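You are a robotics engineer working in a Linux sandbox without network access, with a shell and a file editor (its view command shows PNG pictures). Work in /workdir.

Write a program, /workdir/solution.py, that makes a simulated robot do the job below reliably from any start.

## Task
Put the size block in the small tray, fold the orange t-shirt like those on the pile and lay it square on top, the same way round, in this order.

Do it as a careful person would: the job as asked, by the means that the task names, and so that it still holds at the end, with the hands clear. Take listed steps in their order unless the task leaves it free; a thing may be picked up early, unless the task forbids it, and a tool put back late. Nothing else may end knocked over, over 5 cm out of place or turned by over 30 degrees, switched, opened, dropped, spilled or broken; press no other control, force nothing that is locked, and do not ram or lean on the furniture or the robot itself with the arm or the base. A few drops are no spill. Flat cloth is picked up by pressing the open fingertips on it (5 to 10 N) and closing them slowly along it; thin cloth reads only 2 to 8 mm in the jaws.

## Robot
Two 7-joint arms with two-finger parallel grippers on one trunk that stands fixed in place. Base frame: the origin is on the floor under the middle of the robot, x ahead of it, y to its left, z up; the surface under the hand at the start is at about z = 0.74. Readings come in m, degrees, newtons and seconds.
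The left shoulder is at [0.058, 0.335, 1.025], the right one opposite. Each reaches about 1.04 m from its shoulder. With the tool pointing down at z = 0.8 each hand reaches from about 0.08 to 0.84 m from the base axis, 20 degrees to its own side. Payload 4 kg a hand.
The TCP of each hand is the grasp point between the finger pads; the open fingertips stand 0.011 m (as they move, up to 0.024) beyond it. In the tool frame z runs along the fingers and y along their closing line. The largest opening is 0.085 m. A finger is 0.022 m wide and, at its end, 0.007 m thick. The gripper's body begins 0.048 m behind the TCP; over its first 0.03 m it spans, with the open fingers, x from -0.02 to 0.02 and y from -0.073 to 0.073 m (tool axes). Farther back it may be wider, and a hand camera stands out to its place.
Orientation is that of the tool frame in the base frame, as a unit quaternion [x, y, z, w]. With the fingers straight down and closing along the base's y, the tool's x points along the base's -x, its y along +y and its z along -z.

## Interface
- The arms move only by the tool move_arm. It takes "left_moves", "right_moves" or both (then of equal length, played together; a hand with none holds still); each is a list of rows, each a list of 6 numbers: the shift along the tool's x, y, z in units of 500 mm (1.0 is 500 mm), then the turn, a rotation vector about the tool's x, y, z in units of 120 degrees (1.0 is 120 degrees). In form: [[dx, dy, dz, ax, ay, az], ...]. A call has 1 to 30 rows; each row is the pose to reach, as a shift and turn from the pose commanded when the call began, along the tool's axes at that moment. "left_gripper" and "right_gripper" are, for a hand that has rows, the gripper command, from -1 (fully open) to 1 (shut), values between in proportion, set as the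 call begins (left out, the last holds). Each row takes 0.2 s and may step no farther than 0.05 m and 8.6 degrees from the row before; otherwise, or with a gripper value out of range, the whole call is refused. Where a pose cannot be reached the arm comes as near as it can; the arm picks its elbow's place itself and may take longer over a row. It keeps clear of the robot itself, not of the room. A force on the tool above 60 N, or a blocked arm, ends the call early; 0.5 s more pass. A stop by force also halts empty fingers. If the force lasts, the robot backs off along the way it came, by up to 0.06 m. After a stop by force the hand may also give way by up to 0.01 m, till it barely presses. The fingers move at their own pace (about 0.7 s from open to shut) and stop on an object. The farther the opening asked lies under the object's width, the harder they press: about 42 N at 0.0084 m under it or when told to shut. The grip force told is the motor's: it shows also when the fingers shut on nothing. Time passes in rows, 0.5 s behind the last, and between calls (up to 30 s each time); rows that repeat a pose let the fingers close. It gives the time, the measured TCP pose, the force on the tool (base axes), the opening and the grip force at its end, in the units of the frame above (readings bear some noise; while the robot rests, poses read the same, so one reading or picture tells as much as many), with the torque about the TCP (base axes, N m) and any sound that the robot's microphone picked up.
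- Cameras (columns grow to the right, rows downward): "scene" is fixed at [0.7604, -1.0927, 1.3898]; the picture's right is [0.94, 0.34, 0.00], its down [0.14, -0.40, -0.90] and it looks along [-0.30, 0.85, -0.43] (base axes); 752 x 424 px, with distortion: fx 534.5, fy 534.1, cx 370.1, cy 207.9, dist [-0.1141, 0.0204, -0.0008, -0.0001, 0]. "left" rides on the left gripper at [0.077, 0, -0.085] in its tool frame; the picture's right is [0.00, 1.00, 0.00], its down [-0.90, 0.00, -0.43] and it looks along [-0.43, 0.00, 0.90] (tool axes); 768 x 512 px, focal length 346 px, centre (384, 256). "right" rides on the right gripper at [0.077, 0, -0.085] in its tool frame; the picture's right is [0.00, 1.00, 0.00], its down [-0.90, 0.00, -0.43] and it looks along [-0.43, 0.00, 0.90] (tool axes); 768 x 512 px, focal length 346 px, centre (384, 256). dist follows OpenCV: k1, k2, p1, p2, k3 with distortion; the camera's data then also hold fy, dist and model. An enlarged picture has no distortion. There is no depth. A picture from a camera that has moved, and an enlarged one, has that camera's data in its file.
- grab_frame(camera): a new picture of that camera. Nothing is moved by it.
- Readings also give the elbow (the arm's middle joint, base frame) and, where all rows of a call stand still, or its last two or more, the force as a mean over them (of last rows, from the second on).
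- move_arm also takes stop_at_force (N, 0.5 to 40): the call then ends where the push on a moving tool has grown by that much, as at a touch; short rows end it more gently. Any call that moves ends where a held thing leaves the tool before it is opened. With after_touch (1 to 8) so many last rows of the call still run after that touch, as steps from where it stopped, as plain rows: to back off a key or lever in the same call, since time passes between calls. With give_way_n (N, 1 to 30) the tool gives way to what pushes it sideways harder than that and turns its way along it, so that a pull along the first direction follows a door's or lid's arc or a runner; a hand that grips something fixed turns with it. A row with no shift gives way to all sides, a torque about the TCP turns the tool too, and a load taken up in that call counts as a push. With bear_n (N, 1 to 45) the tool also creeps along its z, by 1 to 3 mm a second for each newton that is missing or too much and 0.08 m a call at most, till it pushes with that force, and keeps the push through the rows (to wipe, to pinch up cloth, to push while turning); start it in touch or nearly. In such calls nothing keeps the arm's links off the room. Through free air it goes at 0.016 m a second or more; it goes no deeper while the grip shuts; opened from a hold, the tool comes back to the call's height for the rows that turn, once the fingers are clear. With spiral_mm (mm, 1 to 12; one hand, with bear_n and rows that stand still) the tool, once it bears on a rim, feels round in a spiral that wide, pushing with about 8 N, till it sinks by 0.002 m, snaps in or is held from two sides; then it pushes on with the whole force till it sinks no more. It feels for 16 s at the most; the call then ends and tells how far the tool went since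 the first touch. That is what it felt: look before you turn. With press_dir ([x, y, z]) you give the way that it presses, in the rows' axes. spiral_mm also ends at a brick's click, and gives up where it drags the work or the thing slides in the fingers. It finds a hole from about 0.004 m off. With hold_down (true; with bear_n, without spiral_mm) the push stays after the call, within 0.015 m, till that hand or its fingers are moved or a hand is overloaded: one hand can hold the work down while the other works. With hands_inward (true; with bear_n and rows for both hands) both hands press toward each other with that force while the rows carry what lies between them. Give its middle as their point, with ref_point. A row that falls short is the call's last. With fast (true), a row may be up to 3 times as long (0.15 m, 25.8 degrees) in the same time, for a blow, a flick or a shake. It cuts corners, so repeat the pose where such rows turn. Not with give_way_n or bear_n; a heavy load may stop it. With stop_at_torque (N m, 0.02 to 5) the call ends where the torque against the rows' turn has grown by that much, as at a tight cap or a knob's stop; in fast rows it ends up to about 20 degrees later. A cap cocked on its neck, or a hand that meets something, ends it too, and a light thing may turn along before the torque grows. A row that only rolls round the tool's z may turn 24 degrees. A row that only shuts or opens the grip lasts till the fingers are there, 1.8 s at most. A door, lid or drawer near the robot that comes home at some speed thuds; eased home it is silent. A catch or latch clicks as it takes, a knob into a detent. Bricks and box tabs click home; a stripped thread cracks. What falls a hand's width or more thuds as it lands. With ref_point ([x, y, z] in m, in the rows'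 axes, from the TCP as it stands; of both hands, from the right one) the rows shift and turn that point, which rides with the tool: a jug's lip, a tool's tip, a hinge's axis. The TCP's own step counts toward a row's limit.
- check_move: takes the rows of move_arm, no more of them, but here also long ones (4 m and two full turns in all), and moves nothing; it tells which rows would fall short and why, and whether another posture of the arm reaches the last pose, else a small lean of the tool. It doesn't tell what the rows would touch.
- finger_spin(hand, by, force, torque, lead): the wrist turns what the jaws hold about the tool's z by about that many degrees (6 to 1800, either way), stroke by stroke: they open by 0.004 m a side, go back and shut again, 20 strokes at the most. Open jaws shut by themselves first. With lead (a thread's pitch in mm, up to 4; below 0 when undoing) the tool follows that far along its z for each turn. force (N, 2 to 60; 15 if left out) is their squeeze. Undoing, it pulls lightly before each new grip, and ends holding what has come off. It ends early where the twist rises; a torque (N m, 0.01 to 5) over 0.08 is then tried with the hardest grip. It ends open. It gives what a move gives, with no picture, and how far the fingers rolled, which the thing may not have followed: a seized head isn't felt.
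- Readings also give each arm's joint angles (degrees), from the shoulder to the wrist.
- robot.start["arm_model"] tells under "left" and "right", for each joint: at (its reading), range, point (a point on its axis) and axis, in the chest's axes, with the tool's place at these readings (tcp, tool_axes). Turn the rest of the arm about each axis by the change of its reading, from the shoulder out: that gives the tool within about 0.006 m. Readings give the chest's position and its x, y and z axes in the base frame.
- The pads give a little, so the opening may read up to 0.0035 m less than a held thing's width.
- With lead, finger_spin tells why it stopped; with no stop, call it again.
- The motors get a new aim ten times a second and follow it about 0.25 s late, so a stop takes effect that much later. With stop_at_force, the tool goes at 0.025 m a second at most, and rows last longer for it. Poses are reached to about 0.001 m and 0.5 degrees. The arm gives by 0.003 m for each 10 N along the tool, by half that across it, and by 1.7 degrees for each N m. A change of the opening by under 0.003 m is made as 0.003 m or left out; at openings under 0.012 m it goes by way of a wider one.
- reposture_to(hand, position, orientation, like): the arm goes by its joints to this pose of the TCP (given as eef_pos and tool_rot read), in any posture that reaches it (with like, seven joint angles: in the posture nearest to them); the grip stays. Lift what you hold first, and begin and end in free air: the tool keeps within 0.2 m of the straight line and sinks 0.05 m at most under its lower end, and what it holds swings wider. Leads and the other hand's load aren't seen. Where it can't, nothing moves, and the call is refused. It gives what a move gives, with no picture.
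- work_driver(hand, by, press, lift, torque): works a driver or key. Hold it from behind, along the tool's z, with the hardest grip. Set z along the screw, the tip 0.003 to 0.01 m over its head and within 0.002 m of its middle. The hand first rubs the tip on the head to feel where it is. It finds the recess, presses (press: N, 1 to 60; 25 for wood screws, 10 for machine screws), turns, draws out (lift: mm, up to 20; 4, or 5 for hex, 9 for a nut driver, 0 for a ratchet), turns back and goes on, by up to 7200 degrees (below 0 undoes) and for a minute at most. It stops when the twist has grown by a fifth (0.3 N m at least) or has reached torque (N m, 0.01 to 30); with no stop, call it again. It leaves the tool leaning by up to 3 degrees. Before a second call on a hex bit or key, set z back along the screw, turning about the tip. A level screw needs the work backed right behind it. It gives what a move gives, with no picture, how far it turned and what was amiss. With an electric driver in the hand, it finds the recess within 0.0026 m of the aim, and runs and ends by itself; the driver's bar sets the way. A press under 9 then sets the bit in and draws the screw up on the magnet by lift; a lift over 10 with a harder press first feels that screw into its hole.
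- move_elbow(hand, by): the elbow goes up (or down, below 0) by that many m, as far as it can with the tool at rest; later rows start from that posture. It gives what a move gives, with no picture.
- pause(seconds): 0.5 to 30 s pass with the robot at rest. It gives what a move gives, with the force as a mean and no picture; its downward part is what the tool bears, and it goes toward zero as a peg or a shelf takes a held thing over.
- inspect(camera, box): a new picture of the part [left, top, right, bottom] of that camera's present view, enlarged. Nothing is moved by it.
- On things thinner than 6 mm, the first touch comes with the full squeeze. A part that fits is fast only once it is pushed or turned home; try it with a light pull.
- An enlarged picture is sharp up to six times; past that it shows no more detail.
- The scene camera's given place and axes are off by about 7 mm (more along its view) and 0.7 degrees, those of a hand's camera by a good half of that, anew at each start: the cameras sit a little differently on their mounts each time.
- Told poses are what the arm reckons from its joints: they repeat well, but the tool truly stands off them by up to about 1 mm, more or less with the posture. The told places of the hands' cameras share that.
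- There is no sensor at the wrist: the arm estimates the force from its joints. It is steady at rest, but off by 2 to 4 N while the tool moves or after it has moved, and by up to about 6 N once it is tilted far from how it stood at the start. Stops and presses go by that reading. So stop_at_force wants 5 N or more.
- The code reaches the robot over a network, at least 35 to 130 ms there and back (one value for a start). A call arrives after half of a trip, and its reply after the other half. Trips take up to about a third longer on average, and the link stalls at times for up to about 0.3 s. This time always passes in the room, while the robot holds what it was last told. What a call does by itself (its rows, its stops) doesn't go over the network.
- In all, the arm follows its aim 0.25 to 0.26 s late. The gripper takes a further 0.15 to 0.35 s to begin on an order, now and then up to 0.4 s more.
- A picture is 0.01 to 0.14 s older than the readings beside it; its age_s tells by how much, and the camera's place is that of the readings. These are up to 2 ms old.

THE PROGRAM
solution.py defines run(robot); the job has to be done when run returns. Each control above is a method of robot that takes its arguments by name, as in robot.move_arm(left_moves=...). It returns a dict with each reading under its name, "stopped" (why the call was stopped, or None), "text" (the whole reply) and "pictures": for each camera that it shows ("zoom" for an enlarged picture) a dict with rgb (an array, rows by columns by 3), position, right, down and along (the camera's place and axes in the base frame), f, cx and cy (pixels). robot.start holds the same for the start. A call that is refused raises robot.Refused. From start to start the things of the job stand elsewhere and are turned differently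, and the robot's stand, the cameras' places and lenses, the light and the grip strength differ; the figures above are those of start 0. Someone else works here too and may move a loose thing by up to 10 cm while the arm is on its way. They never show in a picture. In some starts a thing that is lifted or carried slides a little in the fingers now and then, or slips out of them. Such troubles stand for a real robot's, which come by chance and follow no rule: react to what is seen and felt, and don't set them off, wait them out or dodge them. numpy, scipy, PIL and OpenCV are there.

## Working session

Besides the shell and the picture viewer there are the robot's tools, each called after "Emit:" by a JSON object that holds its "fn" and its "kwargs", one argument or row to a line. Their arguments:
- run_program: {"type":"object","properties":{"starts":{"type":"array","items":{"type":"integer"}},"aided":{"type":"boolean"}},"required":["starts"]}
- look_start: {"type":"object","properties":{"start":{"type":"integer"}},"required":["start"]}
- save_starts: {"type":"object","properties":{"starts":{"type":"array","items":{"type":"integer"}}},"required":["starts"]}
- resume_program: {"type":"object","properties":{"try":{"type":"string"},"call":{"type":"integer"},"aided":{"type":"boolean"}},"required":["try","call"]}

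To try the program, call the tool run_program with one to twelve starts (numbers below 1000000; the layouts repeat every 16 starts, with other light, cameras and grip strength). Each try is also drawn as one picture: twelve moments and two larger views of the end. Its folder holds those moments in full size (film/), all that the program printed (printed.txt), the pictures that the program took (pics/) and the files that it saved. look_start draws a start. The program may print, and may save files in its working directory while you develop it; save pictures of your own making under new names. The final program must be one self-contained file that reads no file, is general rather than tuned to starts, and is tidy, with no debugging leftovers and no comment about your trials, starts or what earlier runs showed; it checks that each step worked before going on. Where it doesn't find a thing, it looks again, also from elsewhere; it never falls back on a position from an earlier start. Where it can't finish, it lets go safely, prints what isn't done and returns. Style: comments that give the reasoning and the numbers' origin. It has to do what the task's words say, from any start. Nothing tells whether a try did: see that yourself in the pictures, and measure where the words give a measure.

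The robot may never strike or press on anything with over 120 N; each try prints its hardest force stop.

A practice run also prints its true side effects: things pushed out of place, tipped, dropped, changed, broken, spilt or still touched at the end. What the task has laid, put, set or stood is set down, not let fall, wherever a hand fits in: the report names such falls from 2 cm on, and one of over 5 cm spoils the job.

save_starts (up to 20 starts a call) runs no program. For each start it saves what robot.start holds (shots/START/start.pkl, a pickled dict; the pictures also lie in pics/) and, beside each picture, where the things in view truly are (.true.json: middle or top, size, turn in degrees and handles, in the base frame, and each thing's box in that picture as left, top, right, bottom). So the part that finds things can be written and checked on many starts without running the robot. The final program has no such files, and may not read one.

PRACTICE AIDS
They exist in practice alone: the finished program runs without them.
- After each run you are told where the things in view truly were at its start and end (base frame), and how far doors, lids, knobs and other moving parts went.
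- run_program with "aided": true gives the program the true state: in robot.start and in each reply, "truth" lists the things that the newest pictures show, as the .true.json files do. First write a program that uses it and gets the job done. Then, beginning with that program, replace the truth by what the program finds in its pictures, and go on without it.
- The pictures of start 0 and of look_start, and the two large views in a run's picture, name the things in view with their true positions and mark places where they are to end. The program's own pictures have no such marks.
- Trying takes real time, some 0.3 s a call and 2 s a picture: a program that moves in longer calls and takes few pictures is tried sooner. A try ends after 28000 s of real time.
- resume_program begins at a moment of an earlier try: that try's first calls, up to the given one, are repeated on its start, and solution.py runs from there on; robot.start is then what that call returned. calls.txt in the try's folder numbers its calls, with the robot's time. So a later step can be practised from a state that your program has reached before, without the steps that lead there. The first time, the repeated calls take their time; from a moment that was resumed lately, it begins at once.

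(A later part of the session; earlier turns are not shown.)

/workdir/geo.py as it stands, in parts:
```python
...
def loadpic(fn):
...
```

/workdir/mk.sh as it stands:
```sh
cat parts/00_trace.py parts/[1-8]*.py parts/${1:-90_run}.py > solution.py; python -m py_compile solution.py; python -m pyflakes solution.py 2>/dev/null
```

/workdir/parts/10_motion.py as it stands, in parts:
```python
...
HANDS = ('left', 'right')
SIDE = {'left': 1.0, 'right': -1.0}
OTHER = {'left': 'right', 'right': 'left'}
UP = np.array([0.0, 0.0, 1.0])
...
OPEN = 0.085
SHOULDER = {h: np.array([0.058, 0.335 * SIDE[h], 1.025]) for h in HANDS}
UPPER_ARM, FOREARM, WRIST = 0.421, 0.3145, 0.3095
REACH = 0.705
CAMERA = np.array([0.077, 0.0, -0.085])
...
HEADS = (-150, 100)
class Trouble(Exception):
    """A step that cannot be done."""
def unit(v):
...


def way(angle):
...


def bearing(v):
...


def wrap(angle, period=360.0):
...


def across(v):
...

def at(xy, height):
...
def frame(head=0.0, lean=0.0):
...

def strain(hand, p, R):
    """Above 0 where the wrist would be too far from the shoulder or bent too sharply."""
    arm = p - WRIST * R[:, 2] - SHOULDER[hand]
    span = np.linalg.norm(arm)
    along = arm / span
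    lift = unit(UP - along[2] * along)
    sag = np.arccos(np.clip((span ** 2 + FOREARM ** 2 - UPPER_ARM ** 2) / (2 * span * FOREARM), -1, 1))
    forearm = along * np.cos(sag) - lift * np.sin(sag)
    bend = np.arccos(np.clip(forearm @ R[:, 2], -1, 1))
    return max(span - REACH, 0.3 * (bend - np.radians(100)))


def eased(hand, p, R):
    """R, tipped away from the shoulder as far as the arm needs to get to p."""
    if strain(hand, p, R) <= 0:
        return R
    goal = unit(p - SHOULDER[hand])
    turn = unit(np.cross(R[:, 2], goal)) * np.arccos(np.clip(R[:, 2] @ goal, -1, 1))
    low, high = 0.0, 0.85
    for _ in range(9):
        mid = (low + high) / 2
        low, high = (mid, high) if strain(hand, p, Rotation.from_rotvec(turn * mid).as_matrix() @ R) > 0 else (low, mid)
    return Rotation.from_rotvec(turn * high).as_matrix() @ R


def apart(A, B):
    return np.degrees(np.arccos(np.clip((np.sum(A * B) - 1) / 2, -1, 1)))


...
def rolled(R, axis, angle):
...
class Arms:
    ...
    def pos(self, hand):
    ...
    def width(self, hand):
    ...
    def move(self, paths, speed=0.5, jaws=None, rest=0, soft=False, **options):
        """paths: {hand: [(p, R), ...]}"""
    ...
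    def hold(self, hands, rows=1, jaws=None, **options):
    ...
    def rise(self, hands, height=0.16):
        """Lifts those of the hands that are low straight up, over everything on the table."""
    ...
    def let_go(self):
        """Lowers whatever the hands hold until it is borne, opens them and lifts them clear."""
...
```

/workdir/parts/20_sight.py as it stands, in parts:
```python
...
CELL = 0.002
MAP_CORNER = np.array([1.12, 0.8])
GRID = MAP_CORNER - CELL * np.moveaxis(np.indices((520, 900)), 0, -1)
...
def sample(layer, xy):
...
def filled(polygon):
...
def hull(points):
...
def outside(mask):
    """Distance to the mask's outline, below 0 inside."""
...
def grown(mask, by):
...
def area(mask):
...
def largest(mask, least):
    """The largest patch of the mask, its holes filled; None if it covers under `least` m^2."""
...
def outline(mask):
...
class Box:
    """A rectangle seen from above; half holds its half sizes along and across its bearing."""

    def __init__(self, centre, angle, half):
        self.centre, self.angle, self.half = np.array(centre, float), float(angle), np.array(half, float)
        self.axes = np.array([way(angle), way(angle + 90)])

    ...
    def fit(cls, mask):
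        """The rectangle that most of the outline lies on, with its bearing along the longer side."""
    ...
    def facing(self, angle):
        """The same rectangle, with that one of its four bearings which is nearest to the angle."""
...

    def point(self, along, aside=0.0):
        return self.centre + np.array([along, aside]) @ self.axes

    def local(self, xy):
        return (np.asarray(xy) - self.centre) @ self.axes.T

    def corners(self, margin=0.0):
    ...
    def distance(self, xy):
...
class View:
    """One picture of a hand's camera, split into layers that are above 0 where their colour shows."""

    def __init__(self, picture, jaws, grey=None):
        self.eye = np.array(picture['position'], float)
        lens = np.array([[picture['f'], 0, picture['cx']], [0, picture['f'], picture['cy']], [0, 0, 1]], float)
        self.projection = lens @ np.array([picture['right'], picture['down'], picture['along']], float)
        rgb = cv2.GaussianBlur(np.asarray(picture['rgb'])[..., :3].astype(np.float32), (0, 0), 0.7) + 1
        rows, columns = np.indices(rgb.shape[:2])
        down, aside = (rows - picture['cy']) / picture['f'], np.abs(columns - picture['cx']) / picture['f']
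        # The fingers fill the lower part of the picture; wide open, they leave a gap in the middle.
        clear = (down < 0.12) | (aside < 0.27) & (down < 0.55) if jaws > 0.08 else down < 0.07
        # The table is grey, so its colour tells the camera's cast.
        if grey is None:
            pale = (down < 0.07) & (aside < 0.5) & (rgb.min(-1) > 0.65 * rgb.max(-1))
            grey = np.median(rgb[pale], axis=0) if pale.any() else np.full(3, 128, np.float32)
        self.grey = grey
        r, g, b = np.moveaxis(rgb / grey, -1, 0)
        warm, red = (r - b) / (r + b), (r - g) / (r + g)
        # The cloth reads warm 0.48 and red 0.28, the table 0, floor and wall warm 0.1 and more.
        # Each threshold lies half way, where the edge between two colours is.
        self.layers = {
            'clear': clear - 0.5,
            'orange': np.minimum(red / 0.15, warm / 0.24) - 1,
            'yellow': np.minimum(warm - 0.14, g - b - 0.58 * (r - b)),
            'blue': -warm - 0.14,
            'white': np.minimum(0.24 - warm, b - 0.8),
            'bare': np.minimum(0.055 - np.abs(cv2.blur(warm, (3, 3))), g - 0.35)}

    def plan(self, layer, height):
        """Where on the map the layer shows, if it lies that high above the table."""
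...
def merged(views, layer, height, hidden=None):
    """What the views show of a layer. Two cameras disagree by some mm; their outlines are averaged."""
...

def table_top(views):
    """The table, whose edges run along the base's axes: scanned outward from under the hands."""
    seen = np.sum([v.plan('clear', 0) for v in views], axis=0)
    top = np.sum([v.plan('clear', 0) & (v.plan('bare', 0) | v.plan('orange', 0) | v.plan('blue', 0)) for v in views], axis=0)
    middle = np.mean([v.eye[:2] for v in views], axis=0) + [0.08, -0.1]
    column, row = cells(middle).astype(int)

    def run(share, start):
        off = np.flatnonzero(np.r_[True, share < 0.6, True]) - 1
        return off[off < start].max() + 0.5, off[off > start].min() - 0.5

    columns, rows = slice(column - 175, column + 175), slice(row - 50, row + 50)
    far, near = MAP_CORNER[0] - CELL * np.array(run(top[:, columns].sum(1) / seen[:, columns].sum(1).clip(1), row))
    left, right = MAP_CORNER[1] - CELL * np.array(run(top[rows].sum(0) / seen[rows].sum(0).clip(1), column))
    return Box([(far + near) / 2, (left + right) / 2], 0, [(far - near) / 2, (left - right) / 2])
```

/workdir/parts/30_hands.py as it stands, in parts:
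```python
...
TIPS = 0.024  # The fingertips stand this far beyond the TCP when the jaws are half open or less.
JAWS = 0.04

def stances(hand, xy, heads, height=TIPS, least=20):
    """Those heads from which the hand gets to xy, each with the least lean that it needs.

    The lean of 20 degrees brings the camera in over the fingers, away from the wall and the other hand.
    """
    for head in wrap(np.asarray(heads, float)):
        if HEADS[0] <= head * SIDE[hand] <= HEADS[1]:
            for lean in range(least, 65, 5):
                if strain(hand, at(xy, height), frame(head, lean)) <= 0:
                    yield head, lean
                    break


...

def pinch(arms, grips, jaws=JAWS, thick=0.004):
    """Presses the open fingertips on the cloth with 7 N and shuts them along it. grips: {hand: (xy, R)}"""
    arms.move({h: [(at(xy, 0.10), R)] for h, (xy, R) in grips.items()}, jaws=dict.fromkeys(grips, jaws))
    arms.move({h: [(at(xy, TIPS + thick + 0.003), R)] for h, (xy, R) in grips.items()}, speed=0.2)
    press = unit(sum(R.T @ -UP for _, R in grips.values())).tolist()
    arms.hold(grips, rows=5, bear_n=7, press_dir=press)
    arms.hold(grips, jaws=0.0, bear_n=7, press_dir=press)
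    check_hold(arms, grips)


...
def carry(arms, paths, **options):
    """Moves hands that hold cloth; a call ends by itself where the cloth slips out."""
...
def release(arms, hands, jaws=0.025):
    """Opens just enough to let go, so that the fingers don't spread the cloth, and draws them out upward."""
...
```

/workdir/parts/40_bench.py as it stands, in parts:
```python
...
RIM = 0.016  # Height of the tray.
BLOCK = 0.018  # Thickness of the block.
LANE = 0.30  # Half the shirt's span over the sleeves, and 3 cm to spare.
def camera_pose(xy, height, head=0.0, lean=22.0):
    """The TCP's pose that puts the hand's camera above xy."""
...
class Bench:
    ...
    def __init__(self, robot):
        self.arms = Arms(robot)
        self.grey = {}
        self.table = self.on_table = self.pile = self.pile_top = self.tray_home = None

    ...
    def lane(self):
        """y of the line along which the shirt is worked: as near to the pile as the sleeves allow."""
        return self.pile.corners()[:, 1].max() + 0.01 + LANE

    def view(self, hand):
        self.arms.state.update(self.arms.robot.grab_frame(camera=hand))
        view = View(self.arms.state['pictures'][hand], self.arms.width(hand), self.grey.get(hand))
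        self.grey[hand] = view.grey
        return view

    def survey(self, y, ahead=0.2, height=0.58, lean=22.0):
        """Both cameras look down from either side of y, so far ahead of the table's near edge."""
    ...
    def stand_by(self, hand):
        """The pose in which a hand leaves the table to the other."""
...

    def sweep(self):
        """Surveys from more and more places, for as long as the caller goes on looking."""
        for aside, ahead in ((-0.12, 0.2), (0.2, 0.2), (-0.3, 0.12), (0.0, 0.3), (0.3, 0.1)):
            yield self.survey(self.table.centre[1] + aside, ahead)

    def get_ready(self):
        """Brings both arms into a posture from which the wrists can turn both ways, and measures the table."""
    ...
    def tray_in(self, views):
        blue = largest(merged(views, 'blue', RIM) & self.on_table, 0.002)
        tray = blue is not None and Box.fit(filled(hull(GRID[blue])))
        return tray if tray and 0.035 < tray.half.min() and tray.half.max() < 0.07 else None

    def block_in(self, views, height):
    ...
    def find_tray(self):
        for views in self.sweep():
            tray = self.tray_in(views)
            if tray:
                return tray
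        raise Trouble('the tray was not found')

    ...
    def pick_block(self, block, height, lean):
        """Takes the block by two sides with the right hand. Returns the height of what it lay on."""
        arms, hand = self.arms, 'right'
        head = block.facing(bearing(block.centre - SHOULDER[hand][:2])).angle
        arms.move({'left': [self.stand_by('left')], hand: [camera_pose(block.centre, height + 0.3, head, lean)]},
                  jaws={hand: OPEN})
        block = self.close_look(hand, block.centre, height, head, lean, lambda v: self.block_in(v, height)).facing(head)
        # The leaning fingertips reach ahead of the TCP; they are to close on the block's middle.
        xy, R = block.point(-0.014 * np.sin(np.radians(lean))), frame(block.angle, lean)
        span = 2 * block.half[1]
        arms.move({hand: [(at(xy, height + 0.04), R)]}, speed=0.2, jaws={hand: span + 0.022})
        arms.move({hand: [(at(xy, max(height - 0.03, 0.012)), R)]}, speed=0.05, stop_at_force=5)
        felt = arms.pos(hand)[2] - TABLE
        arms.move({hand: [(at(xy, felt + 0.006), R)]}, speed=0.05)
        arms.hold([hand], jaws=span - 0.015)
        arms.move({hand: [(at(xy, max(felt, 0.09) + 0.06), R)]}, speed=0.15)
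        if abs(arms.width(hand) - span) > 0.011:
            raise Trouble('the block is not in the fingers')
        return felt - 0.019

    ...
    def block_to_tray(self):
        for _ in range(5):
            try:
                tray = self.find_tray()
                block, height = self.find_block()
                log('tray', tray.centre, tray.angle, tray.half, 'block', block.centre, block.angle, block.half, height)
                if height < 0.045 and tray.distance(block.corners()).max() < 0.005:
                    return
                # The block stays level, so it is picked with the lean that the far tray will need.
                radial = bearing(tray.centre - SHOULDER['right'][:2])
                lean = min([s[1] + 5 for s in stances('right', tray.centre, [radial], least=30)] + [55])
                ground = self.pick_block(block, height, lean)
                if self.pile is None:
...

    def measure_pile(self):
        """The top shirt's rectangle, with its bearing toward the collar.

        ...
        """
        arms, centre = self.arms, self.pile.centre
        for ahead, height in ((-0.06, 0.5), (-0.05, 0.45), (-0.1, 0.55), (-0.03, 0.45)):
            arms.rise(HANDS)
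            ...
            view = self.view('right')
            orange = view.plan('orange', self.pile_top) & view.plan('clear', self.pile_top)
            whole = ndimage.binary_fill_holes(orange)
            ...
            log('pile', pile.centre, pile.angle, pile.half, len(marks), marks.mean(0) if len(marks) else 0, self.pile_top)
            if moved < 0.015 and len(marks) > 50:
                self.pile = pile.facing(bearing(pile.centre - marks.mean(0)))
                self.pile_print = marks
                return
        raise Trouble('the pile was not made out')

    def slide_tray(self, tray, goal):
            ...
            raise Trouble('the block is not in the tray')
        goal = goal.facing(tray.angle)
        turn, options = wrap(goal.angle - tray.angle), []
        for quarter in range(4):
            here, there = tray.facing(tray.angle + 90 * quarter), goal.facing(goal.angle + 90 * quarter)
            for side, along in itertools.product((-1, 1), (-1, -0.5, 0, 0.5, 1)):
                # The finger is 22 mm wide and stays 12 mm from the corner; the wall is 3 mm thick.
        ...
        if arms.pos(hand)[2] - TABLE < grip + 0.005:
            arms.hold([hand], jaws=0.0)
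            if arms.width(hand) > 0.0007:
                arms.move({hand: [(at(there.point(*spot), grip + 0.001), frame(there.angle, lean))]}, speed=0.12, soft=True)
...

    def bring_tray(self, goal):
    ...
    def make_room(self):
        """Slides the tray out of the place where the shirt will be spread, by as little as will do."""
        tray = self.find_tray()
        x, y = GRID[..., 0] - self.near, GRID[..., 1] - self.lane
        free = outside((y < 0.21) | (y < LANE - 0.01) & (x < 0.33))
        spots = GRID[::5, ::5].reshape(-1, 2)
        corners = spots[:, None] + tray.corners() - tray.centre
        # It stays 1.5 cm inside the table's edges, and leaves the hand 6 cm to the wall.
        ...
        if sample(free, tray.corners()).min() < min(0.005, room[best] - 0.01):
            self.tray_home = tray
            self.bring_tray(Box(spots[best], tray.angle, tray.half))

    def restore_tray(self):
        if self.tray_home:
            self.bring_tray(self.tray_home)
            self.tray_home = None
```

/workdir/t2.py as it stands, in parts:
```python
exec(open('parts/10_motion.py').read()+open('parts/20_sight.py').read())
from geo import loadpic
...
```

View /workdir/v/a.png

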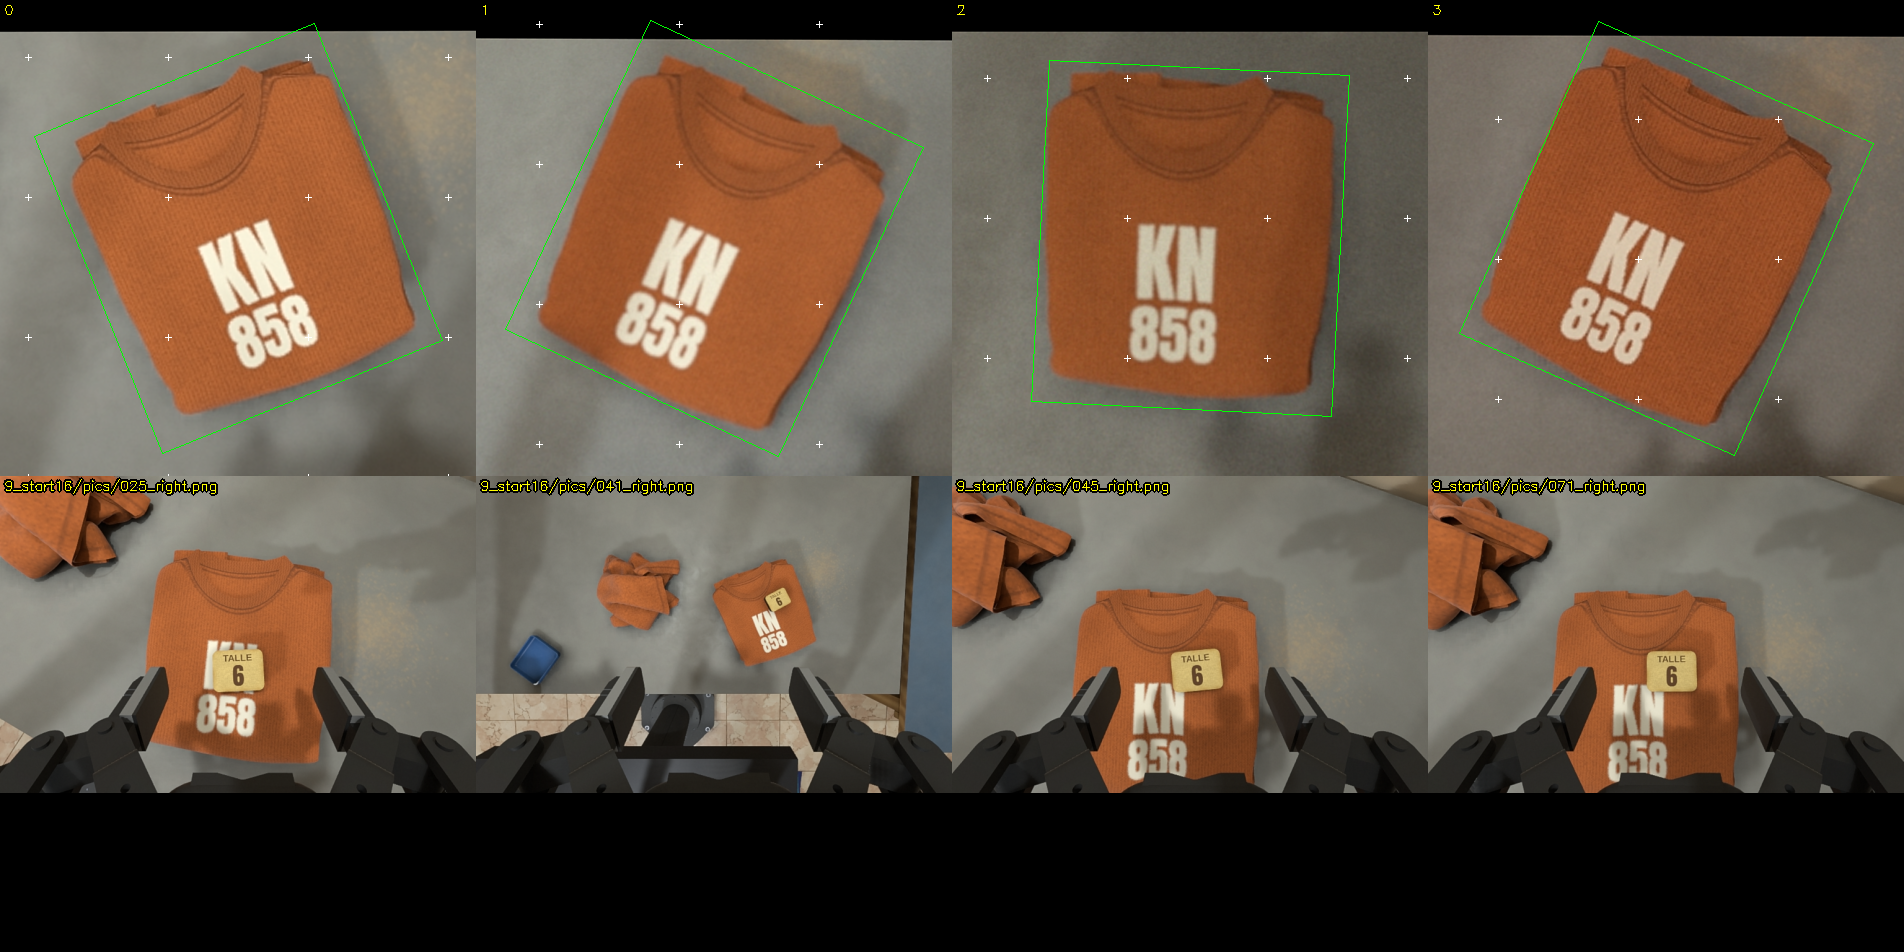

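```bash
cd /workdir && python - <<'E'
import re
def sub(f,a,b,n=1):
    s=open(f).read(); assert a in s,(f,a); open(f,'w').write(s.replace(a,b,n))
f='parts/10_motion.py'
s=open(f).read()
i=s.index('def strain'); j=s.index('def apart')
s=s[:i]+'''def strain(hand, p, R):
    """Above 0 where the wrist would be too far from the shoulder, too near to it, or bent too sharply."""
    arm = p - WRIST * R[:, 2] - SHOULDER[hand]
    span = np.linalg.norm(arm)
    along = arm / span
    lift = unit(UP - along[2] * along)
    sag = np.arccos(np.clip((span ** 2 + FOREARM ** 2 - UPPER_ARM ** 2) / (2 * span * FOREARM), -1, 1))
    forearm = along * np.cos(sag) - lift * np.sin(sag)
    bend = np.arccos(np.clip(forearm @ R[:, 2], -1, 1))
    return max(span - REACH[1], REACH[0] - span, 0.3 * (bend - np.radians(100)))


def eased(hand, p, R):
    """R, tipped away from the shoulder or toward it as far as the arm needs to get to p."""
    if strain(hand, p, R) <= 0:
        return R
    ray = unit(p - SHOULDER[hand])
    turn = unit(np.cross(R[:, 2], ray))
    cramped = np.linalg.norm(p - WRIST * R[:, 2] - SHOULDER[hand]) < REACH[0]
    turn *= -0.7 if cramped else np.arccos(np.clip(R[:, 2] @ ray, -1, 1))
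    low, high = 0.0, 0.9
    for _ in range(9):
        mid = (low + high) / 2
        low, high = (mid, high) if strain(hand, p, Rotation.from_rotvec(turn * mid).as_matrix() @ R) > 0 else (low, mid)
    return Rotation.from_rotvec(turn * high).as_matrix() @ R


'''+s[j:]
s=s.replace('REACH = 0.705','REACH = (0.262, 0.71)')
open(f,'w').write(s)

f='parts/20_sight.py'
sub(f,'''    def __init__(self, picture, jaws, grey=None):
        self.eye = np.array(picture['position'], float)
''','''    def __init__(self, picture, jaws, grey=None, mount=np.zeros(6)):
        """mount: how the camera is shifted and turned from its told place, in its own axes."""
        told = np.array([picture['right'], picture['down'], picture['along']], float)
        self.eye = picture['position'] + mount[:3] @ told
        self.axes = Rotation.from_rotvec(mount[3:]).as_matrix().T @ told
''')
sub(f,"lens @ np.array([picture['right'], picture['down'], picture['along']], float)","lens @ self.axes")
sub(f,'''        self.layers = {
            'clear': clear - 0.5,
            'orange': np.minimum(red / 0.15, warm / 0.24) - 1,''','''        orange = np.minimum(red / 0.15, warm / 0.24) - 1
        # The print's green is 1.15 times the red of the cloth around it, the table's only 0.75 times.
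        cloth = (orange > 0).astype(np.float32)
        around = (cv2.blur(r * cloth, (31, 31)) + 0.01) / (cv2.blur(cloth, (31, 31)) + 0.001)
        self.layers = {
            'clear': clear - 0.5,
            'orange': orange,''')
sub(f,"np.minimum(0.24 - warm, b - 0.8)","g - 0.93 * around")
sub(f,'''    columns, rows = slice(column - 175, column + 175), slice(row - 50, row + 50)
    far, near = MAP_CORNER[0] - CELL * np.array(run(top[:, columns].sum(1) / seen[:, columns].sum(1).clip(1), row))
    left, right = MAP_CORNER[1] - CELL * np.array(run(top[rows].sum(0) / seen[rows].sum(0).clip(1), column))
''','''    columns = slice(column - 175, column + 175)
    ends = run(top[:, columns].sum(1) / seen[:, columns].sum(1).clip(1), row)
    rows = slice(int(ends[0]), int(ends[1]))
    far, near = MAP_CORNER[0] - CELL * np.array(ends)
    left, right = MAP_CORNER[1] - CELL * np.array(run(top[rows].sum(0) / seen[rows].sum(0).clip(1), column))
''')
sub(f,'''    def point(self, along, aside=0.0):
        return self.centre + np.array([along, aside]) @ self.axes
''','''    def point(self, along, aside=0.0):
        return self.place([along, aside])

    def place(self, local):
        return self.centre + np.asarray(local) @ self.axes
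''')
sub(f,"def __init__(self, centre, angle, half):","def __init__(self, centre, angle, half=(0, 0)):")
sub(f,'''def table_top(views):''','''def mount_error(sightings):
    """The shift and turn of a camera on its mount that make its rays to one mark meet; None if they don't.

    sightings: (view, the point on its ray where the mark seemed to be). Rays are trusted to 0.7 mm;
    the mount is off by about 3 mm and 0.3 degrees about each axis.
    """
    def misses(q):
        turn = Rotation.from_rotvec(q[3:6]).as_matrix()
        return np.concatenate([np.cross(v.axes @ (q[6:] - v.eye) - q[:3], turn @ v.axes @ unit(seen - v.eye))
                               for v, seen in sightings])

    start = np.r_[np.zeros(6), np.mean([seen for _, seen in sightings], axis=0)]
    best = optimize.least_squares(lambda q: np.r_[misses(q) / 0.0007, q[:3] / 0.003, q[3:6] / 0.005], start,
                                  loss='soft_l1', f_scale=2, x_scale=0.001).x
    log('mount', best[:3] * 1000, np.degrees(best[3:6]), best[6:], 1000 * np.linalg.norm(misses(best).reshape(-1, 3), axis=1))
    return best[:6] if np.abs(misses(best)).max() < 0.004 else None


def table_top(views):''')

f='parts/30_hands.py'
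s=open(f).read()
i=s.index('def stances'); j=s.index('def pinch')
s=s[:i]+'''def stances(hand, xy, heads, least=20, turn=0.0):
    """Those heads from which the hand gets to xy and can go on to turn so far, each with the lean that it needs.

    The lean of 20 degrees brings the camera in over the fingers, away from the wall and the other hand.
    """
    for head in wrap(np.asarray(heads, float)):
        if all(HEADS[0] <= a * SIDE[hand] <= HEADS[1] for a in (head, head + turn)):
            for lean in [*range(least, 65, 5), *range(least - 5, -1, -5)]:
                if strain(hand, at(xy, TIPS), frame(head, lean)) <= 0:
                    yield head, lean
                    break


def stance(hand, xy, edge, slack=45.0, turn=0.0):
    """(head, lean) for a pinch at xy whose jaws close as squarely as they can across an edge of that bearing."""
    offs = np.arange(-slack, slack + 1, 7.5)
    found = list(stances(hand, xy, np.r_[edge + offs, edge + offs + 180], turn=turn))
    if not found:
        raise Trouble('a place on the table is out of reach')
    return min(found, key=lambda s: abs(wrap(s[0] - edge, 180)) + 0.7 * abs(s[1] - 20) + 0.05 * abs(s[0] + 60 * SIDE[hand]))


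'''+s[j:]
s=s.replace('''def pinch(arms, grips, jaws=JAWS, thick=0.004):''','''def pinch(arms, grips, jaws=JAWS, thick=0.004, ground=0.0):''').replace("at(xy, 0.10)","at(xy, ground + 0.11)").replace("at(xy, TIPS + thick + 0.003)","at(xy, ground + thick + TIPS + 0.003)")
open(f,'w').write(s)

f='parts/40_bench.py'
sub(f,"        self.grey = {}\n","        self.grey, self.mount = {}, dict.fromkeys(HANDS, np.zeros(6))\n")
sub(f,"self.grey.get(hand))","self.grey.get(hand), self.mount[hand])")
sub(f,"self.pile = self.pile_top =","self.pile = self.pile_top = self.pile_print =")
sub(f,"return self.pile.corners()[:, 1].max() + 0.01 + LANE","return self.pile.corners()[:, 1].max() + LANE")
sub(f,'''        head = block.facing(bearing(block.centre - SHOULDER[hand][:2])).angle
''','''        radial = block.facing(bearing(block.centre - SHOULDER[hand][:2])).angle
        head = next((a for a in (radial, radial + 90, radial - 90) if HEADS[0] <= -a <= HEADS[1]
                     and strain(hand, at(block.centre, height), frame(a, lean)) <= 0), radial)
''')
sub(f,'''jaws={hand: span + 0.022})''','''jaws={hand: span + 0.025})''')
sub(f,'''(at(xy, felt + 0.006), R)''','''(at(xy, felt + 0.007), R)''')
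sub(f,'''        arms.hold([hand], jaws=span - 0.015)
''','''        arms.hold([hand], jaws=0.0)
''')
sub(f,"if abs(arms.width(hand) - span) > 0.011:","if arms.width(hand) < 0.012:")
sub(f,"least=30)] + [55])","least=20)] + [55])")
sub(f,'''        arms, centre = self.arms, self.pile.centre
        for ahead, height in ((-0.06, 0.5), (-0.05, 0.45), (-0.1, 0.55), (-0.03, 0.45)):''','''        arms, centre, middle = self.arms, self.pile.centre, self.pile_top - 0.012
        for ahead, height in ((-0.05, 0.5), (-0.05, 0.5), (-0.1, 0.55), (-0.03, 0.48)):''')
sub(f,"orange = view.plan('orange', self.pile_top) & view.plan('clear', self.pile_top)","orange = view.plan('orange', middle) & view.plan('clear', middle)")
sub(f,'''            if moved < 0.015 and len(marks) > 50:
                self.pile = pile.facing(bearing(pile.centre - marks.mean(0)))
                self.pile_print = marks
                return
        raise Trouble('the pile was not made out')
''','''            if moved < 0.04 and len(marks) > 50:
                # The rounded edges stand out by some mm beyond the rectangle that most of the outline lies on.
                self.pile = Box(pile.centre, pile.angle, pile.half + 0.004).facing(bearing(pile.centre - marks.mean(0)))
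                self.pile_print = marks.mean(0)
                return
        raise Trouble('the pile was not made out')

    def calibrate(self, block):
        """Finds how the cameras sit on their mounts: the left looks at the block from several sides, the right at the print."""
        marks = {'left': (block.centre, BLOCK + 0.004, 'yellow'), 'right': (self.pile_print, self.pile_top, 'white')}
        sightings = {h: [] for h in HANDS}
        for head, height, offset in ((0, 0.22, (-0.04, 0)), (85, 0.22, (0, -0.04)), (85, 0.46, (-0.18, -0.1)), (0, 0.46, (-0.2, -0.17)),
                                     (0, 0.46, (-0.12, 0.17)), (-85, 0.46, (-0.18, 0.1)), (-85, 0.22, (0, 0.04))):
            self.arms.move({h: [camera_pose(np.maximum(xy + offset, [min(xy[0] - 0.04, 0.36), -1]), z + height, head, 20)]
                            for h, (xy, z, _) in marks.items()}, rest=2)
            for hand, (xy, z, layer) in marks.items():
                view = self.view(hand)
                spots = view.plan(layer, z) & (np.linalg.norm(GRID - xy, axis=-1) < 0.075)
                if area(spots) > 0.0008:
                    spots = filled(hull(GRID[spots]))
                    if view.plan('clear', z)[grown(spots, 0.004)].all():
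                        sightings[hand].append((view, at(GRID[spots].mean(0), z)))
        for hand in HANDS:
            error = mount_error(sightings[hand]) if len(sightings[hand]) >= 4 else None
            if error is not None:
                self.mount[hand] = error
''')
sub(f,'''tray.distance(block.corners()).max() < 0.005:
                    return
''','''tray.distance(block.corners()).max() < 0.005:
                    return block
''')
sub(f,'''        """Slides the tray out of the place where the shirt will be spread, by as little as will do."""
        tray = self.find_tray()
''','''        """Slides the tray out of the place where the shirt will be spread, by as little as will do."""
        tray = self.find_tray()
        square = Box(tray.centre, 90 * round(tray.angle / 90), tray.half)
''')
sub(f,"spots[:, None] + tray.corners() - tray.centre","spots[:, None] + square.corners() - tray.centre")
sub(f,'''            self.tray_home = tray
            self.bring_tray(Box(spots[best], tray.angle, tray.half))
''','''            self.tray_home = self.tray_home or tray
            self.bring_tray(Box(spots[best], square.angle, tray.half))
''')
sub(f,'''    def restore_tray(self):
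        if self.tray_home:
            self.bring_tray(self.tray_home)
''','''    def restore_tray(self, edge=-1.0):
        """Slides the tray back; where it would touch cloth that reaches to y = edge, up to 2.5 cm short of its place."""
        if self.tray_home:
            home = self.tray_home
            short = np.clip(edge + 0.008 - home.corners()[:, 1].min(), 0, 0.025)
            self.bring_tray(Box(home.centre + [0, short], home.angle, home.half))
''')
sub(f,"        goal = goal.facing(tray.angle)\n        turn, options = wrap(goal.angle - tray.angle), []","        turn, options = wrap(goal.angle - tray.angle, 180), []")
sub(f,"here, there = tray.facing(tray.angle + 90 * quarter), goal.facing(goal.angle + 90 * quarter)","here = tray.facing(tray.angle + 90 * quarter)\n            there = Box(goal.centre, here.angle + turn, here.half)")
sub(f,"for aside, ahead in ((-0.12, 0.2), (0.2, 0.2), (-0.3, 0.12), (0.0, 0.3), (0.3, 0.1)):\n            yield self.survey(self.table.centre[1] + aside, ahead)",
      "for aside, ahead in ((first, 0.2), (-first, 0.2), (first, 0.1), (0.0, 0.3), (1.5 * first, 0.3), (-first, 0.1)):\n            yield self.survey(self.table.centre[1] + aside, ahead)")
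sub(f,"def sweep(self):","def sweep(self, first):")
sub(f,'''        for views in self.sweep():
            tray''','''        for views in self.sweep(0.25):
            tray''')
sub(f,"for views in self.sweep():\n            shared","for views in self.sweep(0.25 if self.pile else -0.2):\n            shared")
sub(f,'''        tray = blue is not None and Box.fit(filled(hull(GRID[blue])))
        return tray if tray and 0.035 < tray.half.min() and tray.half.max() < 0.07 else None''','''        tray = blue is not None and Box.fit(filled(hull(GRID[blue])))
        whole = tray and np.any([v.plan('clear', RIM) for v in views], axis=0)[filled(tray.corners(0.005))].all()
        return tray if whole and 0.035 < tray.half.min() and tray.half.max() < 0.07 else None''')
E
cat > parts/50_shirt.py <<'E'


# ---------------------------------------------------------------- the shirt

# Half the outline of the shirt lying flat, measured in pictures from above, as (down from the collar, aside):
# neck, collar, shoulder, sleeve with its upper and lower tip, armpit, hem.
HALF = np.array([(0.010, 0), (0.006, 0.035), (0, 0.059), (0.014, 0.070), (0.051, 0.152), (0.092, 0.2135), (0.142, 0.271),
                 (0.230, 0.2025), (0.219, 0.17), (0.483, 0.175), (0.483, 0)])
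SHAPE = np.vstack([HALF, HALF[-2:0:-1] * [1, -1]])
EDGE = np.vstack([np.linspace(a, b, 1 + int(np.linalg.norm(b - a) / 0.01), endpoint=False)
                  for a, b in zip(SHAPE, np.roll(SHAPE, -1, axis=0))])
YOKE = EDGE[EDGE[:, 0] < 0.075]
CHEST = np.array([(down, aside) for down in (0.075, 0.11) for aside in np.linspace(-0.14, 0.14, 8)])
PRINT = Box((0.15, 0), 0, (0.055, 0.035))
SHOULDER_GRIP = np.array([0.066, 0.164])  # 8 mm inside the edge, at the sleeve's seam.
SLOPE = 33.0  # Of the edge there, in degrees.
LENGTH = HALF[-1, 0]


class Shirt:
    """What a survey shows of the shirt: its patch on the map and what is seen of its print."""

    def __init__(self, mask, marks):
        self.mask, self.marks = mask, GRID[marks & mask]
        self.field, self.edge = outside(mask), outline(mask)
        self.front_up = len(self.marks) * CELL ** 2 > 0.0002

    def tip(self, direction, among=None):
        """The middle of that part of the outline which lies farthest in a direction."""
        edge = self.edge if among is None else self.edge[among]
        if not len(edge):
            raise Trouble('a corner of the shirt was not found')
        depth = edge @ unit(direction)
        close = (depth > depth.max() - 0.003) & (np.linalg.norm(edge - edge[depth.argmax()], axis=1) < 0.03)
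        return edge[close].mean(0)

    def misfit(self, poses):
        """How badly the yoke's outline fits for poses (x, y, bearing of the way down), in m."""
        along = way(poses[:, 2]).T[:, None]
        aside = along[..., ::-1] * [-1, 1]

        def depths(local):
            return sample(self.field, poses[:, None, :2] + local[:, :1] * along + local[:, 1:] * aside)

        cost = np.abs(depths(YOKE)).clip(0, 0.012).mean(1) + depths(CHEST).clip(0, 0.012).mean(1)
        if self.front_up:
            offset = np.median(self.marks, axis=0) - poses[:, None, :2]
            local = np.stack([(offset * along).sum(-1), (offset * aside).sum(-1)], -1)[:, 0]
            cost += 0.1 * PRINT.distance(local).clip(0, 0.05)
        return cost

    def yoke(self):
        """The shirt's frame (at the collar, bearing toward the hem) that fits neck and shoulders best, and its misfit."""
        poses = np.array([(*(p - 0.01 * way(a)), a) for p in self.edge[::3] for a in range(0, 360, 4)])
        fits = [optimize.minimize(lambda q: self.misfit(q[None] * [1, 1, 400])[0], start / [1, 1, 400], method='Nelder-Mead',
                                  options={'initial_simplex': start / [1, 1, 400] + 0.005 * np.eye(4, 3), 'xatol': 3e-4, 'fatol': 1e-5})
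                for start in poses[np.argsort(self.misfit(poses))[:8]]]
        best = min(fits, key=lambda fit: fit.fun)
        return Box(best.x[:2], wrap(400 * best.x[2])), best.fun

    def spread(self, yoke):
        """The frame that fits the whole outline best, and how much (m^2) is missing from that shape or lies outside it."""
        best = optimize.least_squares(lambda q: sample(self.field, Box(q[:2], 400 * q[2]).place(EDGE)),
                                      [*yoke.centre, yoke.angle / 400], loss='cauchy', f_scale=0.005, diff_step=None, x_scale=0.01).x
        pose = Box(best[:2], wrap(400 * best[2]))
        shape = outside(filled(pose.place(SHAPE)))
        return pose, area((shape < -0.015) & ~self.mask) + area((shape > 0.015) & self.mask)


class Folder(Bench):
    """Spreads the shirt on its face with the collar toward the robot, folds it and lays it on the pile."""

    @property
    def collar_x(self):
        """Where the collar is to lie: at the near edge, for the hem to be in reach, but clear of the trunk."""
        return max(self.near + 0.03, 0.25)

    def shirt_in(self, views, height=0.004):
        mask = merged(views, 'orange', height, hidden=(self.pile.corners(0.012), self.pile_top))
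        mask = largest(mask & filled(self.table.corners(0.03)), 0.012)
        return None if mask is None else Shirt(mask, np.any([v.plan('white', height) for v in views], axis=0))

    def find_shirt(self, height=0.004, ahead=0.2):
        for views in itertools.chain([self.survey(self.lane, ahead)], self.sweep(0.2)):
            shirt = self.shirt_in(views, height)
            if shirt:
                return shirt
        raise Trouble('the shirt was not found')

    def grasp_anywhere(self, shirt):
        """The left hand takes the top of a heap, or else the tip that sticks out farthest."""
        arms, hand = self.arms, 'left'
        middle = GRID[shirt.mask].mean(0)
        arms.move({'right': [self.stand_by('right')], hand: [(at(middle, 0.22), frame(-60, 20))]}, jaws={hand: JAWS})
        # A heap covers under a third of the flat shirt's 0.18 m^2. Closing high up takes only its top layers.
        if area(shirt.mask) < 0.055:
            R = frame(*stance(hand, middle, 90, slack=60))
            for height in (0.06, 0.045):
                arms.move({hand: [(at(middle, 0.12), R), (at(middle, height), R)]}, speed=0.2, jaws={hand: JAWS})
                arms.hold([hand], jaws=0.0)
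                if arms.width(hand) > 0.001:
                    return
        inside = self.table.distance(shirt.edge) < -0.01
        tip = shirt.edge[np.argmax(np.linalg.norm(shirt.edge - middle, axis=1) * inside)]
        xy = tip + 0.02 * unit(middle - tip)
        pinch(arms, {hand: (xy, frame(*stance(hand, xy, bearing(middle - tip), slack=90)))})

    def trail(self, hand):
        """Lets the shirt hang from one hand and draws it out on the table toward that hand's side.

        The tip that hung lowest trails behind; the other hand pinches it. Returns how far apart the hands then hold it.
        """
        arms, free, side = self.arms, OTHER[hand], SIDE[hand]
        x, R = max(self.near + 0.22, 0.46), frame(-90 * side, 20)
        arms.move({free: [self.stand_by(free)]}, jaws={free: OPEN})
        carry(arms, {hand: [(at(arms.pos(hand), 0.25), None), (at([x, self.lane - 0.17 * side], 0.53), R)]}, speed=0.3, soft=True, rest=3)
        carry(arms, {hand: [(at([x, self.lane + aside * side], height), R) for aside, height in ((-0.2, 0.46), (-0.09, 0.3), (0.26, 0.06))]},
              speed=0.25)
        arms.move({free: [camera_pose([x - 0.08, self.lane - 0.14 * side], 0.45)]}, rest=1)
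        shirt = self.shirt_in([self.view(free)])
        if not shirt:
            raise Trouble('the trailing tip was not seen')
        tip = shirt.tip([0, -side])
        body = GRID[shirt.mask & (np.linalg.norm(GRID - tip, axis=-1) < 0.05)].mean(0)
        xy = tip + 0.018 * unit(body - tip)
        pinch(arms, {free: (xy, frame(*stance(free, xy, 90)))})
        return np.linalg.norm(arms.pos(hand) - arms.pos(free))

    def lay_by_diagonal(self, shirt):
        """Brings neck and shoulders into view.

        The lowest point of a hanging shirt is a corner of the hem or a sleeve, and the lowest from there lies diagonally
        opposite. Held taut by such a pair and drawn over the table, the shirt lies folded along that line, its yoke flat.
        """
        arms, hand = self.arms, 'left'
        self.grasp_anywhere(shirt)
        span = self.trail(hand)
        for _ in range(2):
            log('span', span)
            if span > 0.41:
                break
            release(arms, [hand])
            hand = OTHER[hand]
            span = self.trail(hand)
        end, half = max(self.near + 0.07, 0.32), min(span, 0.5) / 2

        def both(*stops):
            return {h: [(at([end + ahead, self.lane + half * SIDE[h]], height), frame(-90 * SIDE[h], lean)) for ahead, height, lean in stops]
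                    for h in HANDS}

        carry(arms, both((0.17, 0.15, 25), (0.3, 0.46, 45)), speed=0.3, soft=True, rest=2)
        carry(arms, both((0.39, 0.42, 45), (0.38, 0.3, 45), (0.0, 0.04, 20)), speed=0.25)
        release(arms, HANDS)

    def lay_by_shoulders(self, yoke, front_up):
        """Lifts the shirt by its shoulders and draws it onto the table, on its face and with the collar toward the robot.

        Where that would cross the arms, it is given a quarter turn first, and the hands change shoulders next time.
        """
        arms = self.arms
        # The side of the shirt that goes to the left hand, and the bearing of the line from the right hand to the left.
        mirror = -1 if front_up else 1
        line, goal = 90 + wrap(yoke.angle + 90 * mirror - 90), 90
        end = np.array([self.collar_x + SHOULDER_GRIP[0], self.lane])
        if abs(line - 90) > 105:
            mirror, line = -mirror, 90 + wrap(line + 90)
            goal = 0 if line < 90 else 180
            end = np.array([self.near + 0.29, self.lane]) - 0.16 * way(goal - 90)
        points = {h: yoke.place(SHOULDER_GRIP * [1, mirror * SIDE[h]]) for h in HANDS}
        # Turning the hands swings the sleeves by 55 degrees toward the side that will lie uppermost, so that they don't get under it.
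        turns = {h: goal - line + SIDE[h] * (mirror * SLOPE - 55) for h in HANDS}
        grips = {h: stance(h, points[h], line - SIDE[h] * mirror * SLOPE, slack=30, turn=turns[h]) for h in HANDS}
        log('shoulders', points, line, goal, grips, turns)
        pinch(arms, {h: (points[h], frame(*grips[h])) for h in HANDS})
        start, half, hang = np.mean(list(points.values()), axis=0), SHOULDER_GRIP[1] - 0.003, LENGTH - SHOULDER_GRIP[0]

        def both(*stops):
            """stops: (middle between the hands, height, share of the turn, degrees by which the sleeves swing back)"""
            return {h: [(at(middle + SIDE[h] * half * way(line + share * (goal - line)), height),
                         frame(grips[h][0] + share * turns[h] + SIDE[h] * back, (1 - share) * grips[h][1]))
                        for middle, height, share, back in stops] for h in HANDS}

        def ahead(by):
            return end + by * way(goal - 90)

        carry(arms, both((start, 0.11, 0, 0), *[(start + share * (ahead(0.3) - start), 0.2 + share * (hang - 0.14), share, 0)
                                                for share in (0.25, 0.5, 0.75, 1)], (ahead(hang + 0.04), hang + 0.055, 1, 0)),
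              speed=0.3, soft=True, rest=2)
        # Down at 45 degrees, the cloth is laid as fast as it is drawn.
        carry(arms, both((ahead(hang - 0.05), hang - 0.035, 1, 0), (ahead(0.14), 0.14, 1, 0), (ahead(0.025), 0.033, 1, 15),
                         (ahead(0), 0.028, 1, 15)), speed=0.2)
        release(arms, HANDS)

    def spread_out(self):
        """Works the shirt until it lies flat on its face. Returns it and its frame."""
        for attempt in range(9):
            try:
                shirt = self.find_shirt()
                yoke, misfit = shirt.yoke()
                pose, amiss = shirt.spread(yoke)
                log('SHIRT area %.3f front %s yoke' % (area(shirt.mask), shirt.front_up), yoke.centre, round(yoke.angle), 'misfit %.4f' % misfit,
                    'pose', pose.centre, round(pose.angle, 1), 'amiss %.4f' % amiss)
                if amiss < 0.004 and not shirt.front_up and abs(pose.angle) < 12 and pose.centre[0] < self.collar_x + 0.04:
                    return shirt, pose
                if misfit < 0.0035 and area(shirt.mask) > 0.07:
                    self.lay_by_shoulders(yoke, shirt.front_up)
                else:
                    self.lay_by_diagonal(shirt)
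            except Trouble as trouble:
                log('trouble', trouble)
                self.arms.let_go()
        raise Trouble('the shirt could not be spread out')

    def fold_side(self, shirt, pose, hand):
        """Folds the side next to that hand onto the back: it takes the hem's corner, the other hand the sleeve's tip."""
        arms, other, side = self.arms, OTHER[hand], SIDE[hand]
        local = pose.local(shirt.edge) * [1, side]
        down, out = pose.axes[0], side * pose.axes[1]
        tip = shirt.tip(out - 0.15 * down, local[:, 0] < 0.25)
        corner = shirt.tip(out + down, local[:, 0] > 0.35)
        top = unit(tip - pose.point(0.05, 0.15 * side))
        points = {hand: corner - 0.02 * down - 0.008 * out, other: tip - 0.022 * top + 0.008 * side * -across(top)}
        # The sleeve's edge is mirrored by the fold, so its hand turns with it.
        turns = {hand: 0.0, other: -2 * wrap(bearing(top) - pose.angle)}
        grips = {hand: stance(hand, points[hand], pose.angle), other: next(stances(other, points[other], [bearing(top)], least=35), None)}
        if not grips[other]:
            raise Trouble('the sleeve is out of reach')
        log('side', hand, 'tip', pose.local(tip), 'corner', pose.local(corner), grips, turns)
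        arms.move({hand: [(at(points[hand], 0.2), frame(*grips[hand]))]})
        pinch(arms, {h: (points[h], frame(*grips[h])) for h in HANDS})
        # The pinch draws in about a centimetre of cloth, so the fold comes that much nearer to the middle than it is aimed.
        crease = self.pile.half[1] + 0.011
        paths = {h: [] for h in HANDS}
        for share, h in itertools.product(np.linspace(0, 1, 7)[1:], HANDS):
            radius, angle = (points[h] - pose.centre) @ out - crease, np.pi * share
            lean = grips[h][1] + (share * (15 - grips[h][1]) if h == other else 0)
            paths[h].append((at(points[h] - radius * (1 - np.cos(angle)) * out, TIPS + 0.75 * radius * np.sin(angle) + 0.012 * share),
                             frame(grips[h][0] + share * turns[h], lean)))
        carry(arms, paths, speed=0.2)
        release(arms, HANDS)
        arms.move({other: [(at([pose.centre[0] + 0.15, self.lane - 0.14 * side], 0.3), frame(0, 20))]})

    def fold_half(self, shirt, strip):
        """Carries the hem's corners over to the shoulders."""
        arms, down = self.arms, strip.axes[0]
        collar = (shirt.tip(-down) - strip.centre) @ down
        corners = {h: shirt.tip(down + SIDE[h] * strip.axes[1]) for h in HANDS}
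        points = {h: strip.point(strip.local(corners[h])[0] - 0.012, strip.local(corners[h])[1] - 0.02 * SIDE[h]) for h in HANDS}
        grips = {h: min(stances(h, points[h], strip.angle - SIDE[h] * np.arange(30, 91, 7.5)), default=None,
                        key=lambda s: 1.5 * max(s[1], 40) + SIDE[h] * s[0]) for h in HANDS}
        if not all(grips.values()):
            raise Trouble('the hem is out of reach')
        log('half', corners, grips, collar)
        pinch(arms, {h: (points[h], frame(*grips[h])) for h in HANDS}, jaws=0.05, thick=0.008)
        paths = {h: [] for h in HANDS}
        for share, h in itertools.product(np.linspace(0, 1, 9)[1:], HANDS):
            # The hem reaches 3 cm beyond the fingers, and is to end 2 cm short of the collar's edge.
            begin, end = strip.local(points[h]), np.array([collar + 0.05, SIDE[h] * (strip.half[1] - 0.027)])
            angle, mirrored = np.pi * share, min(-HEADS[0], 180 + SIDE[h] * (grips[h][0] - strip.angle))
            xy = strip.place(begin + (end - begin) * (1 - np.cos(angle)) / 2)
            head = grips[h][0] + share * (strip.angle - SIDE[h] * mirrored - grips[h][0])
            paths[h].append((at(xy, TIPS + 0.375 * (begin[0] - end[0]) * np.sin(angle) + 0.018 * share),
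                             frame(head, grips[h][1] + share * (20 - grips[h][1]))))
        carry(arms, paths, speed=0.2)
        release(arms, HANDS)

    def lay_on_pile(self, bundle):
        """Lifts the bundle by its fold, sets its collar end on the pile's and draws it over, which turns its front up."""
        arms, pile = self.arms, self.pile
        half, leans = bundle.half[1] - 0.028, {'left': 45, 'right': 10}
        points = {h: bundle.point(bundle.half[0] - 0.012, half * SIDE[h]) for h in HANDS}
        frames = {h: frame(bundle.angle - 90 * SIDE[h], leans[h]) for h in HANDS}
        pinch(arms, {h: (points[h], frames[h]) for h in HANDS}, jaws=0.055, thick=0.012)
        hang = 2 * bundle.half[0]

        def both(*stops):
            """stops: (Box, place along it, height of the pinched cloth). Both hands roll about the fold as far as the reach needs."""
            paths = {h: [] for h in HANDS}
            for box, along, height in stops:
                for roll in range(0, 91, 3):
                    turned = {h: rolled(frame(box.angle - 90 * SIDE[h], leans[h]), -box.axes[1], roll) for h in HANDS}
                    poses = {h: (at(box.point(along, half * SIDE[h]), height) + 0.018 * R @ frames[h].T @ UP, R) for h, R in turned.items()}
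                    if all(strain(h, *poses[h]) <= 0 for h in HANDS):
                        break
                log('   stop', along, height, roll)
                for h in HANDS:
                    paths[h].append(poses[h])
            return paths

        fold, top = bundle.half[0] - 0.012, self.pile_top
        carry(arms, both((bundle, fold - 0.04, 0.1), (bundle, fold - 0.13, 0.22), (bundle, fold - 0.13, top + hang + 0.03)), speed=0.2)
        collar = pile.half[0]
        carry(arms, both((pile, 0.0, top + hang + 0.03), (pile, collar, top + hang + 0.03)), speed=0.2, soft=True, rest=2)
        carry(arms, both((pile, collar, top + hang - 0.012), (pile, collar - 0.06, top + hang - 0.06), (pile, 0.0, top + 0.115),
                         (pile, 0.05 - collar, top + 0.035), (pile, 0.033 - collar, top + 0.025)), speed=0.15)
        release(arms, HANDS, 0.04)

    def fold(self):
        shirt, pose = self.spread_out()
        self.fold_side(shirt, pose, 'left')
        self.fold_side(self.find_shirt(), pose, 'right')
        shirt = self.find_shirt(0.01)
        strip = Box.fit(shirt.mask).facing(pose.angle)
        log('STRIP', pose.local(strip.centre), strip.angle - pose.angle, 2 * strip.half, 'out', strip.distance(shirt.edge).max())
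        self.restore_tray(shirt.edge[:, 1].max())
        self.fold_half(shirt, strip)
        shirt = self.find_shirt(0.015, 0.1)
        bundle = Box.fit(shirt.mask).facing(pose.angle)
        log('BUNDLE', pose.local(bundle.centre), bundle.angle - pose.angle, 2 * bundle.half, 'out', bundle.distance(shirt.edge).max())
        self.lay_on_pile(bundle)
        self.arms.rise(HANDS, 0.25)
        self.arms.move({'left': [self.stand_by('left')], 'right': [camera_pose(self.pile.centre - [0.05, 0], 0.5, 0, 16)]}, jaws={'right': OPEN}, rest=1)
        self.view('right')
        for head in (-60, 60):
            self.arms.move({'right': [camera_pose(self.pile.centre - 0.28 * way(head), 0.3, head, 60)]}, rest=1)
            self.view('right')
E
cat > parts/90_run.py <<'E'


def run(robot):
    np.set_printoptions(precision=3, suppress=True)
    job = Folder(robot)
    try:
        job.get_ready()
        block = job.block_to_tray()
        job.measure_pile()
        job.calibrate(block)
        job.measure_pile()
        job.make_room()
        job.fold()
    except Trouble as trouble:
        job.arms.let_go()
        print('Not done:', trouble)
E
sh mk.sh && cat > t1.py <<'E'
exec(''.join(open('parts/%s.py'%n).read() for n in ('10_motion','20_sight','30_hands','40_bench','50_shirt')))
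log=print
from geo import loadpic
import glob,time
np.set_printoptions(precision=3, suppress=True)
class R: start={}
F=Folder(R); F.pile=Box((0.654,-0.477),8,(0.118,0.106)); F.pile_top=0.062; F.table=Box((0.6,-0.15),0,(0.31,0.6))
for d in ('008','012'):
    P=sorted(glob.glob(f'runs/{d}_start15/pics/*t.png'))[-2:]
    V=[View(loadpic(p),0.085) for p in P]; t0=time.time(); s=F.shirt_in(V); y,m=s.yoke(); p,a=s.spread(y)
    print(P,area(s.mask),s.front_up,len(s.marks),y.centre,y.angle,m,p.centre,p.angle,a,time.time()-t0)
E
python t1.py
```

```text
(no output)
```

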